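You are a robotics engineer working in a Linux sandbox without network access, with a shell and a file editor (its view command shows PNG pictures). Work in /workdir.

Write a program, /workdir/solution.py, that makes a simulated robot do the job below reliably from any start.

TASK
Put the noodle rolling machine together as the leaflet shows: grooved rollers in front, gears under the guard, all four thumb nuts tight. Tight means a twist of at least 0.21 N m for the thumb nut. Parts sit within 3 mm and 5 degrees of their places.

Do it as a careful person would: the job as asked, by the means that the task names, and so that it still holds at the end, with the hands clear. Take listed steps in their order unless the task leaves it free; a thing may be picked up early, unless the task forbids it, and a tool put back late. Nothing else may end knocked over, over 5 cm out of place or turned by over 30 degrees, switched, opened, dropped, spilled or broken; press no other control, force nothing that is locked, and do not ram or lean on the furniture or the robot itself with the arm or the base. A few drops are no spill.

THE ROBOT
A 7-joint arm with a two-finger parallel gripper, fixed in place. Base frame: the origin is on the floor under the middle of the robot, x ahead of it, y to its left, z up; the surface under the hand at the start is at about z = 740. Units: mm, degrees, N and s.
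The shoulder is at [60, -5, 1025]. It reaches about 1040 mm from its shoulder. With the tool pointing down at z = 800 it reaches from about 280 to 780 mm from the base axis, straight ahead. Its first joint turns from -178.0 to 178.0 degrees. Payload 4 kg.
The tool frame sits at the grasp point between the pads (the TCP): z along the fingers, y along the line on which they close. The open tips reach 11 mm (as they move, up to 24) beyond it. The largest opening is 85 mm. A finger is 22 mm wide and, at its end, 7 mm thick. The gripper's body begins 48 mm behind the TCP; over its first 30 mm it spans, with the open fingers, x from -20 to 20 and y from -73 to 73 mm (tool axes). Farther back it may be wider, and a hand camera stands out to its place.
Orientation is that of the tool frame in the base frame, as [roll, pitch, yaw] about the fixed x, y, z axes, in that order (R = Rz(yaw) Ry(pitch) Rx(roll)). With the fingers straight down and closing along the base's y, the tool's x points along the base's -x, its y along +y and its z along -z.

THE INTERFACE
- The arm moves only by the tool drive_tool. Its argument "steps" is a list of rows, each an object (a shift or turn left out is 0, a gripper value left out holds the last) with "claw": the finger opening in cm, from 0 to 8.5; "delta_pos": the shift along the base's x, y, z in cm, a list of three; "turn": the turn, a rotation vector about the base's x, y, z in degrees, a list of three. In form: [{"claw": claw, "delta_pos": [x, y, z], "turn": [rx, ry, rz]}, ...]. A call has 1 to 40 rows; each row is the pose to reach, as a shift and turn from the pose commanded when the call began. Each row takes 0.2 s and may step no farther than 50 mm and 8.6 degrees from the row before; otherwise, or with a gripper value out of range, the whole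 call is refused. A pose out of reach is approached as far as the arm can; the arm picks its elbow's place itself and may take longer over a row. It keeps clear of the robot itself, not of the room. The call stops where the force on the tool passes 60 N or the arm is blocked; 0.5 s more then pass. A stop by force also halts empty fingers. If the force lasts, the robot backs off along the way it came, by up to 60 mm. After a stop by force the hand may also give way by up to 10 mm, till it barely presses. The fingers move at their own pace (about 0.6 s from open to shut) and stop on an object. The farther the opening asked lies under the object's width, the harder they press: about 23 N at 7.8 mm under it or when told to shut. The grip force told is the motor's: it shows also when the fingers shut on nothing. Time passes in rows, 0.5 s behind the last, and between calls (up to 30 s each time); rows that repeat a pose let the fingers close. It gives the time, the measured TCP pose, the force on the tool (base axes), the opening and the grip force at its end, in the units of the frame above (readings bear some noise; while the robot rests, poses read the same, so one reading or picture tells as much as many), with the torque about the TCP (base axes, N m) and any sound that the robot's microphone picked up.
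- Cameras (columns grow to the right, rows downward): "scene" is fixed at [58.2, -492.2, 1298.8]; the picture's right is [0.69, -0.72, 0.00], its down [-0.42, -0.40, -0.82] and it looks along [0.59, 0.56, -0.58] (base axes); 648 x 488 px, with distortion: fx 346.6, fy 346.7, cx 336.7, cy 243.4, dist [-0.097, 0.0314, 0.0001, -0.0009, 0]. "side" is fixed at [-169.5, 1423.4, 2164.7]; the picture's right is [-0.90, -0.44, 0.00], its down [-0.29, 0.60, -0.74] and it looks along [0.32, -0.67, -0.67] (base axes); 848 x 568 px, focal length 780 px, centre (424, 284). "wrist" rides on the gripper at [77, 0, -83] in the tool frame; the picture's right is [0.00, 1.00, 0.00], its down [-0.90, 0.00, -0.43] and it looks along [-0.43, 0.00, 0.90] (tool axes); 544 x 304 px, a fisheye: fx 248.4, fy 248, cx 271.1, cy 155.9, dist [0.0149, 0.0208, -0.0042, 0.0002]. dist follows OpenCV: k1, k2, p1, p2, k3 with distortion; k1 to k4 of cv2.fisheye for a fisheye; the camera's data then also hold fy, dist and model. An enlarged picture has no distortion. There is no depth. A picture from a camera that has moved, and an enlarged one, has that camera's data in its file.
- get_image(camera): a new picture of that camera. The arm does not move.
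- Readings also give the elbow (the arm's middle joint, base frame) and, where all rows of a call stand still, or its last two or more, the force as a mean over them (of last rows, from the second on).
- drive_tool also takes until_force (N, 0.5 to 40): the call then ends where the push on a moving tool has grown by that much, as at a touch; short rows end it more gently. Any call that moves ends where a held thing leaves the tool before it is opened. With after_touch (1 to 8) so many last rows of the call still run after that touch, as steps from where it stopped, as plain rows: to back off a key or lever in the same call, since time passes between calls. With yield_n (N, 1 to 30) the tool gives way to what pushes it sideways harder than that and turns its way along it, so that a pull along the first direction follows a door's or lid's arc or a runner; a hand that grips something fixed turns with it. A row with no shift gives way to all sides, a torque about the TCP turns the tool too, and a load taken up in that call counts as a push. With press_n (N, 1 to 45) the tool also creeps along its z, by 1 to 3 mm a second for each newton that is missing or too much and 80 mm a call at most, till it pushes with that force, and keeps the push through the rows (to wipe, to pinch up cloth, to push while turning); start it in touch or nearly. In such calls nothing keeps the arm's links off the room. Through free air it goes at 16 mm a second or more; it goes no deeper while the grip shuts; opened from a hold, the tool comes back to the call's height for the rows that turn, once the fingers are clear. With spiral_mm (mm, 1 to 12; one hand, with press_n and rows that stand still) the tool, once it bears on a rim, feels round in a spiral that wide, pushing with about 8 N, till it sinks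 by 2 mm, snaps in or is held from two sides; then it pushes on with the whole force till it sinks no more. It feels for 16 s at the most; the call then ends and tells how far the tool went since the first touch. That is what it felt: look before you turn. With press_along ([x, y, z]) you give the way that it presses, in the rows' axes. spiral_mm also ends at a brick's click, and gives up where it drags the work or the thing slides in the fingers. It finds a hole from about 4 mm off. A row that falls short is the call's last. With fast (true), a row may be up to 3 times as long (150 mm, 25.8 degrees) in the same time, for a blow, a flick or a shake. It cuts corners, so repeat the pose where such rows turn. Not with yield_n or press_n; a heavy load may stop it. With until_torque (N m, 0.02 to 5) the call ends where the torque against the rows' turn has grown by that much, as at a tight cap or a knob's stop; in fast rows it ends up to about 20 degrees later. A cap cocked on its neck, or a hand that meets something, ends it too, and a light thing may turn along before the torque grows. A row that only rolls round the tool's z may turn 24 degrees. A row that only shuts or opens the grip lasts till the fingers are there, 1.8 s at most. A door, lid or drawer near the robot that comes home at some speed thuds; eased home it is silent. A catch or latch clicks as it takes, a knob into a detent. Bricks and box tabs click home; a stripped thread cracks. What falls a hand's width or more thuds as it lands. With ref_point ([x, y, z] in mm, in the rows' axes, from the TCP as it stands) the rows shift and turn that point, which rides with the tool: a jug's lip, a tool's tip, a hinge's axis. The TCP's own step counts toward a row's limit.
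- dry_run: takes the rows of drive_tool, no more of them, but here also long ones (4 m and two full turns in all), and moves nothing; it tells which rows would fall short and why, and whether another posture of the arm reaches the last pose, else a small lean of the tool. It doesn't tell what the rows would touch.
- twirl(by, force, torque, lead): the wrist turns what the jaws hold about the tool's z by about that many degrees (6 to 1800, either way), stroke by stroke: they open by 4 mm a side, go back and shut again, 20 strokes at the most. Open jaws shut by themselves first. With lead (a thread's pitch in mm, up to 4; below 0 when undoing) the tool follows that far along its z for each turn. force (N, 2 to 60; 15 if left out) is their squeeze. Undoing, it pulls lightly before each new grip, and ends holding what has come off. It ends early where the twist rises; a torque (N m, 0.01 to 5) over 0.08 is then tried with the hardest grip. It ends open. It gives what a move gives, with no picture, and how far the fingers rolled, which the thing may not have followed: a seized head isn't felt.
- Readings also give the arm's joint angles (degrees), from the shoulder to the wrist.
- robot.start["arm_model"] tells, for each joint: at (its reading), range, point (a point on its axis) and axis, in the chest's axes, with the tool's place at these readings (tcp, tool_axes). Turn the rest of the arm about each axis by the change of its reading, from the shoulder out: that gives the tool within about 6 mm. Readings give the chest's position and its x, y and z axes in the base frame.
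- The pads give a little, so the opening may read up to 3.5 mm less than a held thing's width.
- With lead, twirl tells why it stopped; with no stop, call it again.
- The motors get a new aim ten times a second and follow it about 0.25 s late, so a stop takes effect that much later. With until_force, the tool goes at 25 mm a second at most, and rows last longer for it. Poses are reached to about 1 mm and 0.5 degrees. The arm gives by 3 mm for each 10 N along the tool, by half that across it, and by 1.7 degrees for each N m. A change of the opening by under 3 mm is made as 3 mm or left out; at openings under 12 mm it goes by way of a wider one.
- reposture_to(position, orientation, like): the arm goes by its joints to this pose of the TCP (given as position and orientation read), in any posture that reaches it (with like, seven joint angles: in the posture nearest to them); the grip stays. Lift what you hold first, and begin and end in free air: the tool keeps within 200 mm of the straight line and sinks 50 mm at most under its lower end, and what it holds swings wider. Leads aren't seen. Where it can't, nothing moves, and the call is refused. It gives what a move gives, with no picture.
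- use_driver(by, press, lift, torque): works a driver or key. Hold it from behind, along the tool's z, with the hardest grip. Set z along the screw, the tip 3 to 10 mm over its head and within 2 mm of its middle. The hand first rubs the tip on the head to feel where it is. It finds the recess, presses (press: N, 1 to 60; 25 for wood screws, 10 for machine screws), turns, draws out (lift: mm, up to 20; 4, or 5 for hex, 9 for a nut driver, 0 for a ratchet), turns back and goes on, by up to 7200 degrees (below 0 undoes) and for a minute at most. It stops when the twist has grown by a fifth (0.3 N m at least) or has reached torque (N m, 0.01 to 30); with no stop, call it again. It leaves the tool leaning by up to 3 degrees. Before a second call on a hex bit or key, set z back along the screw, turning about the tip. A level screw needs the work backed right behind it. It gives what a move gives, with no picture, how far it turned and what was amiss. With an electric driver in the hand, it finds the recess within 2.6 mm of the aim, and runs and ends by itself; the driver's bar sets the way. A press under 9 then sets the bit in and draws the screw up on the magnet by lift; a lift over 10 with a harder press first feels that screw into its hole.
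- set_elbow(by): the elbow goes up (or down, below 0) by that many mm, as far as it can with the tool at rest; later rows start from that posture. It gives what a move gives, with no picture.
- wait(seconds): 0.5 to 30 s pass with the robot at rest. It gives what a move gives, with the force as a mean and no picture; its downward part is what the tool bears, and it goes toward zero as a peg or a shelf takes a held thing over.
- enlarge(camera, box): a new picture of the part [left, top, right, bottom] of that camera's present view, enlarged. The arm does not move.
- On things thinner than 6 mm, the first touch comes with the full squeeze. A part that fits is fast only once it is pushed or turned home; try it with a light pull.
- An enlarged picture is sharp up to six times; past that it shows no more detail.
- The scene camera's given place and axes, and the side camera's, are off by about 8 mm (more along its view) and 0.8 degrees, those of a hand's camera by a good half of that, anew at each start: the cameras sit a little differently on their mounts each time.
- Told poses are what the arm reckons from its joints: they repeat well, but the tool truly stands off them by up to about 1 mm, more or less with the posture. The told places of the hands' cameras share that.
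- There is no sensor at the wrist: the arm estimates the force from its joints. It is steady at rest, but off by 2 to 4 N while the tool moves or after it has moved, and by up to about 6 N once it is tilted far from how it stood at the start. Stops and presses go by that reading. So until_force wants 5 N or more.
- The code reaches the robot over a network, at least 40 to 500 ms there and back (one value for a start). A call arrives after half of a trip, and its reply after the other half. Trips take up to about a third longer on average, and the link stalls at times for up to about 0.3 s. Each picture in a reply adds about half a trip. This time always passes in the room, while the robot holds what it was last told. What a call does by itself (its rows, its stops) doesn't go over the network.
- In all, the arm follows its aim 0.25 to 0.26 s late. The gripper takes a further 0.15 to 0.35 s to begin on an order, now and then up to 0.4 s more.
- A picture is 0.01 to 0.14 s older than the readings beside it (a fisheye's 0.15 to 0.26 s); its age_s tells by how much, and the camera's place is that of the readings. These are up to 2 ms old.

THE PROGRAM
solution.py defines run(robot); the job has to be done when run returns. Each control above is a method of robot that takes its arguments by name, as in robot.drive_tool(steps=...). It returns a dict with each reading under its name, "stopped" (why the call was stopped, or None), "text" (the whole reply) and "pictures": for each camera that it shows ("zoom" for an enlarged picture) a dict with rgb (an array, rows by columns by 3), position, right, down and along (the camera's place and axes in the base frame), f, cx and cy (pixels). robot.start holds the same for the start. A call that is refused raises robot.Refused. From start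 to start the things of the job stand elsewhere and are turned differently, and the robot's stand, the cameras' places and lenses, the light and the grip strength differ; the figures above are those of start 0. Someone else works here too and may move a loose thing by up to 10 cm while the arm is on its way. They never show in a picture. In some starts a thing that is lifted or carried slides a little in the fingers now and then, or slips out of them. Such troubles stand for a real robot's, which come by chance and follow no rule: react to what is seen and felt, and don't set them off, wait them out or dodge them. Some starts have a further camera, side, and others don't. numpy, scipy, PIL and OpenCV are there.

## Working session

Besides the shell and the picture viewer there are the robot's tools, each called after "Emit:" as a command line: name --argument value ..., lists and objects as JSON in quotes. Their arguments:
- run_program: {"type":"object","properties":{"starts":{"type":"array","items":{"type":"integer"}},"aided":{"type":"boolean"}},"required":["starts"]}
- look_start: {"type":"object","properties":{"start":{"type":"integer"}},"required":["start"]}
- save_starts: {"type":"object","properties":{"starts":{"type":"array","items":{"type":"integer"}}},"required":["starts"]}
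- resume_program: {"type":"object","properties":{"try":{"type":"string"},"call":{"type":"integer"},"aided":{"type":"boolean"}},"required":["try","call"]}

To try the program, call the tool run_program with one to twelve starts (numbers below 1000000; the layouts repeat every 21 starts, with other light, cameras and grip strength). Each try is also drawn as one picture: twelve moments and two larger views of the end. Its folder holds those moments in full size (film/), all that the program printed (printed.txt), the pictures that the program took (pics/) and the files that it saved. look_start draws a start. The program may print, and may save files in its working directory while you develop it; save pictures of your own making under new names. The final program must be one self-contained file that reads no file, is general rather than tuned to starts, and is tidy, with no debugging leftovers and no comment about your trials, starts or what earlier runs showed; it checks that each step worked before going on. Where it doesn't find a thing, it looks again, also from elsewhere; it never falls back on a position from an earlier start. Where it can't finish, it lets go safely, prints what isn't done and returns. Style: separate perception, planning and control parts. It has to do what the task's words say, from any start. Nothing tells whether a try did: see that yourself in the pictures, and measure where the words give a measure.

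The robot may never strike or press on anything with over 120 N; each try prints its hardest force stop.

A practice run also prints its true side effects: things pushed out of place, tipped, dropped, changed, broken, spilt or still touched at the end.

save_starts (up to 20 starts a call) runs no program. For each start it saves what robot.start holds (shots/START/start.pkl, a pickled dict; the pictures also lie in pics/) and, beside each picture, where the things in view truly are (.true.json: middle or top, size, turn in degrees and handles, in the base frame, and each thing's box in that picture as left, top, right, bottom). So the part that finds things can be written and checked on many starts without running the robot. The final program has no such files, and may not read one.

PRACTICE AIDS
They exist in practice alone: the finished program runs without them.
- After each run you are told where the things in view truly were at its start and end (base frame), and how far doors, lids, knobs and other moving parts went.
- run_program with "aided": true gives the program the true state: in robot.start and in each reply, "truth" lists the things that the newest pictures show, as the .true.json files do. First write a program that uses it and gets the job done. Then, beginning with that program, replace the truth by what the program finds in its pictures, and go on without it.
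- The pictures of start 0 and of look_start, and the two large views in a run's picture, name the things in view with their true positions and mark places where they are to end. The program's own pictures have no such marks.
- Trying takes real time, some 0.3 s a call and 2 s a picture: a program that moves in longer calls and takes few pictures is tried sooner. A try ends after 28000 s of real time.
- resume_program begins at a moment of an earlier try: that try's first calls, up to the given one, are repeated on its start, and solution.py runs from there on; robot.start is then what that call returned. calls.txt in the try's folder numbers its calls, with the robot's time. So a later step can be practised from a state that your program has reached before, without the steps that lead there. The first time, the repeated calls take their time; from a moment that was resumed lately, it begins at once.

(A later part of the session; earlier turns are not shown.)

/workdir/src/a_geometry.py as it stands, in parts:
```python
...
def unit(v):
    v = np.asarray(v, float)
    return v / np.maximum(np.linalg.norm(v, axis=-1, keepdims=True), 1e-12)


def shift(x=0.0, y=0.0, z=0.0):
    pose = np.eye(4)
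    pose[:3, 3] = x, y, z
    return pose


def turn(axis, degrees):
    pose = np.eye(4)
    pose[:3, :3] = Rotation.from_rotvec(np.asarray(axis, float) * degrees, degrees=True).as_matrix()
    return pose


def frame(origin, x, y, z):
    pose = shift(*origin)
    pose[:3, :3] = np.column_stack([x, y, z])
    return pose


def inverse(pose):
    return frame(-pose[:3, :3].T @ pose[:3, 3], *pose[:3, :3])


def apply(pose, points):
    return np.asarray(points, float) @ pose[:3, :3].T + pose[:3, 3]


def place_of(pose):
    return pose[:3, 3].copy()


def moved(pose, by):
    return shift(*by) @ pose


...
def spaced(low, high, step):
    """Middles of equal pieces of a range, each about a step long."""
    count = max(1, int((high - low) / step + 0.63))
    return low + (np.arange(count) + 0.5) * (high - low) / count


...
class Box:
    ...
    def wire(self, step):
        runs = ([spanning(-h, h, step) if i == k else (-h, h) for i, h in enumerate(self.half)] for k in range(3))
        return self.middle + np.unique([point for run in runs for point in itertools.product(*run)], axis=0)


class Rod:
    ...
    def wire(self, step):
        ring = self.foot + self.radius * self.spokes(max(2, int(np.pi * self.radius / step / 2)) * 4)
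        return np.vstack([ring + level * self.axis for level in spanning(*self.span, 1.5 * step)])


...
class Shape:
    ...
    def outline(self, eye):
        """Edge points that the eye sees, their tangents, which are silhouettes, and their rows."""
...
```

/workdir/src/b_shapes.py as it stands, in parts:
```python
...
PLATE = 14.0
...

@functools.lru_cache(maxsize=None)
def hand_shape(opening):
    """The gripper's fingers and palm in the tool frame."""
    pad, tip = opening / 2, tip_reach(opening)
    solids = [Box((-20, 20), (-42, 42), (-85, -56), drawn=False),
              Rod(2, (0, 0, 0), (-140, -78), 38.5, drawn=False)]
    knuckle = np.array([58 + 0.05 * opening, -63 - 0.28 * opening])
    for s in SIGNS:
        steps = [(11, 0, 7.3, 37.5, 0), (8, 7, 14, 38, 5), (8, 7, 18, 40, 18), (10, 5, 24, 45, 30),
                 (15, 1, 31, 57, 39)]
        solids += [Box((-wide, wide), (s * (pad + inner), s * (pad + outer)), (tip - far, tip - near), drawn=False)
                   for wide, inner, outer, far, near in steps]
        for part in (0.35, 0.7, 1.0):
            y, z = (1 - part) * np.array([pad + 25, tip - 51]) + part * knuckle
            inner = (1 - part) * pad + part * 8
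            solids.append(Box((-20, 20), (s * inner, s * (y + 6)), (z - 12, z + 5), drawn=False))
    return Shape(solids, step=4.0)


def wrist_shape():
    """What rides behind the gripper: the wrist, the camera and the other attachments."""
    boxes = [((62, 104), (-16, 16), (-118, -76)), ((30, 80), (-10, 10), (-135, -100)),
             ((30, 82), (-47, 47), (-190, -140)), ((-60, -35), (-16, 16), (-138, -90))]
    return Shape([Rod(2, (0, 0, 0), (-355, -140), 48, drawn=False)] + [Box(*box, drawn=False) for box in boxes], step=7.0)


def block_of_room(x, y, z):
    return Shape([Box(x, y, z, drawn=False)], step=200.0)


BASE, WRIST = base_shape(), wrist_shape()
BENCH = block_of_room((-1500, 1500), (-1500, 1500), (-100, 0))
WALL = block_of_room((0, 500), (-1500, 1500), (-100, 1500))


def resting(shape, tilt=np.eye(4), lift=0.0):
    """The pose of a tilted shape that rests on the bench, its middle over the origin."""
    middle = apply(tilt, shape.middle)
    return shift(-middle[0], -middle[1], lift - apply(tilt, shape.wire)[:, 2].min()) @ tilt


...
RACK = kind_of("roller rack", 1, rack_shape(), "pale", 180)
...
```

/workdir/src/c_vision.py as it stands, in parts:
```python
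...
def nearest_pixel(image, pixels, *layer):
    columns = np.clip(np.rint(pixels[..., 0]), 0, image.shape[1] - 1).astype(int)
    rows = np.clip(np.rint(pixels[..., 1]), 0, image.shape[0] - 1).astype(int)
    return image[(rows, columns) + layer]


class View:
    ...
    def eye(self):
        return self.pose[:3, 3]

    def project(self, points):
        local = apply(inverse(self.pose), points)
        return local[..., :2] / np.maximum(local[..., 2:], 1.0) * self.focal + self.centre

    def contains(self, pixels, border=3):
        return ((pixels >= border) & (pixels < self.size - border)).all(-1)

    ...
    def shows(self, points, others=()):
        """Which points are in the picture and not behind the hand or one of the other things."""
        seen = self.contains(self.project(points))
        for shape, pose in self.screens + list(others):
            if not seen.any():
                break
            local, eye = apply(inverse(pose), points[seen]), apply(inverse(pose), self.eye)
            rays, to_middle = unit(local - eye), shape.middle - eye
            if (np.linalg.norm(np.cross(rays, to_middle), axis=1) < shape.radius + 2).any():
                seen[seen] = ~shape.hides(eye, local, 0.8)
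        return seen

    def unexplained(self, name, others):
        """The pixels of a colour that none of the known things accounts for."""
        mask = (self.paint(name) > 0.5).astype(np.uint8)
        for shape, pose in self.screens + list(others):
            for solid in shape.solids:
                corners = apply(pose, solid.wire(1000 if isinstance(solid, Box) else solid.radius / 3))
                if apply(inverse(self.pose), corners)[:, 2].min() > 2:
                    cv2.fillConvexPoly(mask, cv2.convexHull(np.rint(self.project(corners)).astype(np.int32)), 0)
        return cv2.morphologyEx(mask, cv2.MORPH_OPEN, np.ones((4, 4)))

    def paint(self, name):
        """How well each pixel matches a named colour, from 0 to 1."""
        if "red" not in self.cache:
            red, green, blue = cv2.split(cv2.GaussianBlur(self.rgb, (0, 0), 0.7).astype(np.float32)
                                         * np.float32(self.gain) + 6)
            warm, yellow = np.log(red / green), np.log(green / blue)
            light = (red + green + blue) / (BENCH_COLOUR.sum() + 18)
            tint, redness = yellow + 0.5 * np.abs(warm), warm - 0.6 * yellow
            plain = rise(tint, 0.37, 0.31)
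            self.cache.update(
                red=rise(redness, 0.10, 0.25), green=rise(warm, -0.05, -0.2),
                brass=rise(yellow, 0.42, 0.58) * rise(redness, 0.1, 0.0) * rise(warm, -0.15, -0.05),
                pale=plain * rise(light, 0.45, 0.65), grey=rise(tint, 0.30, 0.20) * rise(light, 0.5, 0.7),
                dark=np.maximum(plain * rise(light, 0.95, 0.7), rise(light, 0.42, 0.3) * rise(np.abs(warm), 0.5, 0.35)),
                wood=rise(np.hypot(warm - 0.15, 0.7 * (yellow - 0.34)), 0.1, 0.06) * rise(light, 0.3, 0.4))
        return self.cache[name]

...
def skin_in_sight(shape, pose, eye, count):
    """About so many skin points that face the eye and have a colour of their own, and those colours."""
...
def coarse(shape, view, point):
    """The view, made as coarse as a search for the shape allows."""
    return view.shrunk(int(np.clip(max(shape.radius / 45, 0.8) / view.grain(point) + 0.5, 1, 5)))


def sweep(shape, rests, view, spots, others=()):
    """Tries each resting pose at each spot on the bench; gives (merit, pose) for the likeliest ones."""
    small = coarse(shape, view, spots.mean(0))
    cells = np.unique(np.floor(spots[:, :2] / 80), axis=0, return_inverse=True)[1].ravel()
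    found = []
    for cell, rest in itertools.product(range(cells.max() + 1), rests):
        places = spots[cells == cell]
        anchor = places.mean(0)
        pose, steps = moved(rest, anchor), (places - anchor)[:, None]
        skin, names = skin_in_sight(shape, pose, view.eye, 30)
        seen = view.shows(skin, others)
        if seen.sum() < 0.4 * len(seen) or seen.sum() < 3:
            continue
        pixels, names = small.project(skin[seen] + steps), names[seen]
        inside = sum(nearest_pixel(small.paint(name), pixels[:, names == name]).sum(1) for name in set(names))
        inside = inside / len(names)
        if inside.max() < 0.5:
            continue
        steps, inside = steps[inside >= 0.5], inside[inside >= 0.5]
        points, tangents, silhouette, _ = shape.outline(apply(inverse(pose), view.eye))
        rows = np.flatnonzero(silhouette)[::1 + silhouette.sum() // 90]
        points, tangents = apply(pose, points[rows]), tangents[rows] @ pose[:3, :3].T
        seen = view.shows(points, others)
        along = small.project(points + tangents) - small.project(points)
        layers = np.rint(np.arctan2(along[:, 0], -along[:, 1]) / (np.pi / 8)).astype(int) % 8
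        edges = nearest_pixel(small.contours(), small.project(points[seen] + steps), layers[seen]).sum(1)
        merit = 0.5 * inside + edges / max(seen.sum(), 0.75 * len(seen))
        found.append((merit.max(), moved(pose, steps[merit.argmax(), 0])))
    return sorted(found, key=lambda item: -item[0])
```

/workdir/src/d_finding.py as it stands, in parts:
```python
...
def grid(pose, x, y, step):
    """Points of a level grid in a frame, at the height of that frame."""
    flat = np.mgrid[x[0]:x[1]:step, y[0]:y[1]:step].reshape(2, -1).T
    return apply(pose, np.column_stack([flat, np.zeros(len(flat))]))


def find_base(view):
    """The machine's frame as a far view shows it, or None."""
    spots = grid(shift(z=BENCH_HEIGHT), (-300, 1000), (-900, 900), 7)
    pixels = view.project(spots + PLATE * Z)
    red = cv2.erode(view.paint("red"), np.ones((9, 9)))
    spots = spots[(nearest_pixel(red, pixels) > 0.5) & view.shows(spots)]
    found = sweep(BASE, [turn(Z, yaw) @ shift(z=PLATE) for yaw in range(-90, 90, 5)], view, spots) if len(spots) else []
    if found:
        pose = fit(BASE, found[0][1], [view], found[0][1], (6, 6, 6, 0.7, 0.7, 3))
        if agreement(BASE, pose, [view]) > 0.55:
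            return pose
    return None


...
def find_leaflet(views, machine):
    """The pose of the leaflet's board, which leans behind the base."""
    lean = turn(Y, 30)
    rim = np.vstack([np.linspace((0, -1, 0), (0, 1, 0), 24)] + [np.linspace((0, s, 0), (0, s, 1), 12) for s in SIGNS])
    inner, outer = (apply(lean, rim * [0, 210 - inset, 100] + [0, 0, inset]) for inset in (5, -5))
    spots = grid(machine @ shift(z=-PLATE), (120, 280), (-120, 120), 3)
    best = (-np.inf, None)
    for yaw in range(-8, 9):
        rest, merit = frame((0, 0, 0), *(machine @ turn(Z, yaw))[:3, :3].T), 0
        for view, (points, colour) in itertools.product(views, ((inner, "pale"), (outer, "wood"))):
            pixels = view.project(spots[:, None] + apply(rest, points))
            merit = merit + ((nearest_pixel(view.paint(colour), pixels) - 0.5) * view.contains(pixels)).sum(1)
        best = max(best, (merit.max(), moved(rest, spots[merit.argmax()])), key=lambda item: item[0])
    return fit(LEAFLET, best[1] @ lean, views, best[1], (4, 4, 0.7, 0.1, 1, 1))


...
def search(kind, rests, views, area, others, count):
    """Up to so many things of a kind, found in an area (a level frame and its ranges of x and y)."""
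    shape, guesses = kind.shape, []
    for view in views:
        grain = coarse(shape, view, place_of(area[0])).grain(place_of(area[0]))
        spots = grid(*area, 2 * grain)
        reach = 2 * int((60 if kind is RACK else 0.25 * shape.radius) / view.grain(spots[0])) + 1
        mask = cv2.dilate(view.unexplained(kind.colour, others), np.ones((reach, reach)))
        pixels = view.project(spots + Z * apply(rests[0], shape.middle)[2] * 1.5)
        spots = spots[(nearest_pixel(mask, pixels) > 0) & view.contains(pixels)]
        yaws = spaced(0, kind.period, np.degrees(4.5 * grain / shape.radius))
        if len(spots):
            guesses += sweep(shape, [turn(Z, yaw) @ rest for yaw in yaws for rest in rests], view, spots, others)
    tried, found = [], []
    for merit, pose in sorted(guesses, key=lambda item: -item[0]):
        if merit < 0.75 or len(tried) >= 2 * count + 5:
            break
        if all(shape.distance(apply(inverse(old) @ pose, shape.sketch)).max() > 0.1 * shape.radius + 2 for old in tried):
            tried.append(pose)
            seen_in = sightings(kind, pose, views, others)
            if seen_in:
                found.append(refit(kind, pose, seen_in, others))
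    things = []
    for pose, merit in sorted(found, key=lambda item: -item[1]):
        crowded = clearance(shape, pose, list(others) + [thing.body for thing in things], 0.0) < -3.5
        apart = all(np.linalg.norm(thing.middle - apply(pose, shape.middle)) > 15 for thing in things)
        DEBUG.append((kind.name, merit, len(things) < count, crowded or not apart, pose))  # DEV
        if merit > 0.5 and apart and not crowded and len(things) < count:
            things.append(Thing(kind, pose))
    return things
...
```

```bash
cd /workdir; python - <<'E'
p='src/c_vision.py'; s=open(p).read()
a=s.index('    def unexplained('); b=s.index('    def paint(self')
s=s[:a]+'''    def vacant(self, others):
        """1 for the pixels that neither the hand nor one of the known things takes up."""
        mask = np.ones(self.rgb.shape[:2], np.uint8)
        for shape, pose in self.screens + list(others):
            for solid in shape.solids:
                corners = apply(pose, solid.wire(1000 if isinstance(solid, Box) else solid.radius / 2))
                if apply(inverse(self.pose), corners)[:, 2].min() > 2:
                    cv2.fillConvexPoly(mask, cv2.convexHull(np.rint(self.project(corners)).astype(np.int32)), 0)
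        mask[[0, -1]] = mask[:, [0, -1]] = 0
        return mask

'''+s[b:]
a=s.index('def sweep(')
s=s[:a]+'''@functools.lru_cache(maxsize=None)
def aspect(shape, colour, eye):
    """A few skin points of a colour, and a few silhouette points with their tangents, as an eye sees them."""
    skin, names = skin_in_sight(shape, np.eye(4), np.array(eye), 40)
    points, tangents, silhouette, _ = shape.outline(np.array(eye))
    rows = np.flatnonzero(silhouette)[::1 + silhouette.sum() // 80]
    return skin[names == colour], points[rows], tangents[rows]


def sweep(shape, colour, rests, view, spots, vacant):
    """Tries each resting pose at each spot on the bench; gives (merit, pose) for the likeliest ones."""
    paint, contours = view.paint(colour) * vacant, view.contours() * vacant[..., None]
    to_camera, found = inverse(view.pose), []
    cells = np.unique(np.floor(spots[:, :2] / 80), axis=0, return_inverse=True)[1].ravel()

    def lookup(points, steps):
        x, y, z = (points[:, k].astype(np.float32) + steps[:, k, None] for k in range(3))
        scale = view.focal / np.maximum(z, 1)
        columns, rows = (np.clip(u * scale + (middle + 0.5), 0, size - 1).astype(np.int32)
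                         for u, middle, size in zip((x, y), view.centre.tolist(), view.size.tolist()))
        return rows, columns

    for cell in range(cells.max() + 1):
        places = spots[cells == cell]
        anchor = places.mean(0)
        steps = ((places - anchor) @ to_camera[:3, :3].T).astype(np.float32)
        for rest in rests:
            local = to_camera @ moved(rest, anchor)
            skin, points, tangents = aspect(shape, colour, tuple(np.round(-local[:3, 3] @ local[:3, :3] / 50) * 50))
            pixels = lookup(apply(local, skin), steps)
            inside = paint[pixels].sum(1) / np.maximum(vacant[pixels].sum(1), 0.6 * len(skin) + 1)
            likely = np.flatnonzero(inside > 0.55)
            if len(likely):
                points, tangents = apply(local, points), tangents @ local[:3, :3].T
                along = tangents[:, :2] - points[:, :2] * tangents[:, 2:] / points[:, 2:]
                layers = np.rint(np.arctan2(along[:, 0], -along[:, 1]) / (np.pi / 8)).astype(int) % 8
                pixels = lookup(points, steps[likely])
                edges = contours[pixels + (layers,)].sum(1) / np.maximum(vacant[pixels].sum(1), 0.75 * len(points))
                merit = 0.5 * inside[likely] + edges
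                found.append((merit.max(), moved(rest, places[likely[merit.argmax()]])))
    return sorted(found, key=lambda item: -item[0])
'''
s=s.replace("rays, to_middle = unit(local - eye), shape.middle - eye\n            if (np.linalg.norm(np.cross(rays, to_middle), axis=1) < shape.radius + 2).any():","to_middle = shape.middle - eye\n            if to_middle @ to_middle - (unit(local - eye) @ to_middle).max() ** 2 < (shape.radius + 2) ** 2:")
open(p,'w').write(s)
p='src/a_geometry.py'; s=open(p).read()
s=s.replace("    return frame(-pose[:3, :3].T @ pose[:3, 3], *pose[:3, :3])","    back = np.eye(4)\n    back[:3, :3], back[:3, 3] = pose[:3, :3].T, -pose[:3, 3] @ pose[:3, :3]\n    return back")
open(p,'w').write(s)
p='src/d_finding.py'; s=open(p).read()
a=s.index("        grain = coarse(shape"); b=s.index("    tried, found = [], []")
s=s[:a]+'''        view = coarse(shape, view, place_of(area[0]))
        grain, vacant = view.grain(place_of(area[0])), view.vacant(others)
        spots = grid(*area, 2 * grain)
        mask = cv2.morphologyEx((view.paint(kind.colour) > 0.5) * vacant, cv2.MORPH_OPEN, np.ones((3, 3)))
        reach = 2 * int((75 if kind is RACK else 0.15 * shape.radius + 4) / grain) + 1
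        pixels = view.project(spots + Z * apply(rests[0], shape.middle)[2] * 1.5)
        spots = spots[(nearest_pixel(cv2.dilate(mask, np.ones((reach, reach))), pixels) > 0) & view.contains(pixels)]
        turned = [turn(Z, yaw) @ rest for yaw in spaced(0, kind.period, np.degrees(4.5 * grain / shape.radius)) for rest in rests]
        if len(spots):
            guesses += sweep(shape, kind.colour, turned, view, spots, vacant)
'''+s[b:]
s=s.replace('''    found = sweep(BASE, [turn(Z, yaw) @ shift(z=PLATE) for yaw in range(-90, 90, 5)], view, spots) if len(spots) else []
''','''    rests, small = [turn(Z, yaw) @ shift(z=PLATE) for yaw in range(-90, 90, 5)], coarse(BASE, view, spots.mean(0))
    found = sweep(BASE, "red", rests, small, spots, small.vacant(()))
''').replace('''    spots = spots[(nearest_pixel(red, pixels) > 0.5) & view.shows(spots)]
''','''    spots = spots[(nearest_pixel(red, pixels) > 0.5) & view.shows(spots)]
    if not len(spots):
        return None
''')
s=s.replace("lean = turn(Y, 30)","lean = turn(Y, 29)")
open(p,'w').write(s)
E
cd dev; export OMP_NUM_THREADS=1 OPENBLAS_NUM_THREADS=1; (timeout 280 python -u t_det.py 0 1 2 4 5 > o1.txt 2>&1 & timeout 280 python -u t_det.py 7 8 14 17 19 > o2.txt 2>&1; wait); cat o1.txt o2.txt
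```

```text
0 [-225  395] [-595  595] [189.14 -34.5  -10.39   0.18  28.57  -0.32] 0.79 4.6s
 gearrd 93/36 2s| handel 92/84 12s| clamar 98/78 1s| sideme 82/61 3s| grooer 88/0 1s| driver 72/0 3s| smooer 88/0 2s| rollck MISSING 0/0 3s| wheend 88/0 4s| feedle 90/0 3s| bearck 84/0 1s| thumut 96/38 1s|
1 [-225  390] [-600  595] [192.44 -10.28  -9.92  -0.01  28.45   0.05] 0.83 4.2s
 gearrd 96/55 1s| handel 80/0 10s| clamar 92/77 1s| sideme 87/57 2s| grooer 84/0 1s| driver 67/56 2s| smooer 87/0 2s| rollck 61/0 2s| wheend 83/0 3s| feedle 95/0 2s| bearck 75/0 1s| thumut 97/32 1s|
2 [-225  395] [-595  595] [193.12  -9.11 -12.85  -0.21  28.51   0.2 ] 0.69 4.0s
 gearrd 87/57 1s| handel 94/0 14s| clamar 87/71 1s| sideme 83/59 3s| grooer 84/0 1s| driver 82/58 3s| smooer 88/0 2s| rollck 70/0 2s| wheend 82/0 4s| feedle 88/0 2s| bearck 70/0 1s| thumut 90/47 1s|
   off clamp bar [-1.52  2.59  3.65] -0.49376917407528254
   off bearing block [-1.66  1.87  2.89] 2.2633489199952237
   off feed table [-2.84 -0.88  0.62] -0.4968070850843844
   off hand wheel [-2.5  -0.2   3.27] 1.0827589807694267
   off thumb nut [-1.57  2.31  2.68] -0.4998140617404374
4 [-225  395] [-600  600] [193.07  -9.87 -11.51  -0.2   28.51   0.21] 0.78 3.4s
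 gearrd 97/52 2s| handel 87/73 11s| clamar 88/65 1s| sideme 76/42 3s| grooer 76/0 1s| driver 66/0 3s| smooer 78/0 3s| rollck MISSING 0/0 2s| wheend 77/19 5s| feedle 87/0 3s| bearck 77/0 1s| thumut 91/40 1s|
   off drive roller [-0.8   0.74 -3.4 ] 0.052265628016783694
5 [-225  395] [-595  595] [193.92 -28.92 -13.08   0.37  28.58  -0.85] 0.81 4.2s
 gearrd 94/0 2s| handel 81/73 11s| clamar 81/76 1s| sideme 83/41 3s| grooer 79/0 1s| driver 59/46 3s| smooer 74/0 2s| rollck 64/47 2s| wheend 79/26 4s| feedle 86/0 2s| bearck 86/0 1s| thumut 100/33 1s|
   off bearing block [-1.65  1.19  2.21] -1.3309087484389437
   off thumb nut [-1.76 -0.42  3.21] -0.49995806852427904
7 [-220  395] [-595  600] [192.88 -10.26 -10.71  -0.28  28.26  -0.02] 0.81 4.4s
 gearrd 96/71 1s| handel 89/0 12s| clamar 92/71 1s| sideme 78/54 3s| grooer 86/0 1s| driver 78/56 3s| smooer 85/0 3s| rollck 64/51 3s| wheend 91/0 4s| feedle 88/54 2s| bearck MISSING 84/0 1s| thumut 97/29 1s|
   off bearing block [134.74  -3.71   0.24] -18.99127685815307
8 [-220  395] [-600  600] [197.72 -97.67 -11.53  -0.03  28.56   0.35] 0.81 4.2s
 gearrd 96/26 2s| handel 88/0 12s| clamar 98/0 1s| sideme 85/43 2s| grooer 87/0 1s| driver 83/58 3s| smooer 87/0 2s| rollck MISSING 0/0 2s| wheend 86/26 4s| feedle 90/0 2s| bearck 65/0 1s| thumut 99/41 1s|
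   off grooved roller [-1.05  1.41 -3.57] 0.16092021258788236
   off grooved roller [-0.23  0.7  -3.4 ] 0.08149663418953423
   off smooth roller [-0.34  1.1  -3.4 ] 0.055229593015525325
   off drive roller [ 0.65  1.61 -3.28] -0.13600907990479527
14 [-225  390] [-595  595] [201.02 -50.56 -12.36  -0.07  28.82  -0.11] 0.70 4.0s
 gearrd 90/47 2s| handel 93/0 19s| clamar 87/75 1s| sideme 91/48 3s| grooer 80/0 1s| driver 71/0 3s| smooer 92/0 2s| rollck 66/42 2s| wheend 91/0 3s| feedle 86/0 2s| bearck 78/0 1s| thumut 83/47 1s|
   off bearing block [0.48 0.26 3.05] 1.9815896885882296
   off bearing block [-0.84 -3.17 -1.08] 3.2292385052975305
   off gear guard [-1.35  0.79  3.19] 0.35677702614140117
   off thumb nut [ 0.3  -1.11  3.82] -0.4999969341101149
17 [-220  390] [-595  600] [189.99 -28.11 -10.28  -0.32  28.27   1.14] 0.80 3.6s
 gearrd 90/53 1s| handel 85/78 14s| clamar 84/68 1s| sideme 82/44 3s| grooer 81/0 1s| driver 71/0 3s| smooer 80/0 2s| rollck 58/0 2s| wheend 88/18 4s| feedle 86/54 2s| bearck 84/0 1s| thumut 97/32 1s|
   off bearing block [-1.18 -0.22  0.06] 3.2846024518379977
   off thumb nut [-0.75  0.53  3.41] 0.49999197680512353
19 [-225  395] [-600  600] [193.19 -10.18 -11.41  -0.21  28.59   0.01] 0.82 4.1s
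 gearrd 92/0 2s| handel 78/0 8s| clamar 97/79 1s| sideme 89/55 3s| grooer 89/0 1s| driver 82/56 3s| smooer 88/0 2s| rollck 63/0 2s| wheend 86/0 4s| feedle 94/0 2s| bearck 81/0 1s| thumut 96/41 1s|
   off grooved roller [ 0.26  0.29 -3.06] -0.52319166338728
   off drive roller [ 2.32 -0.78 -3.15] -0.7309913405648558
   off bearing block [-0.33 -0.69 -0.87] -4.32748330987684
   off feed table [ 1.89 -0.54 -3.89] -0.3733527884281216
   off hand wheel [-3.99  2.97  2.08] 5.149601641461004
```

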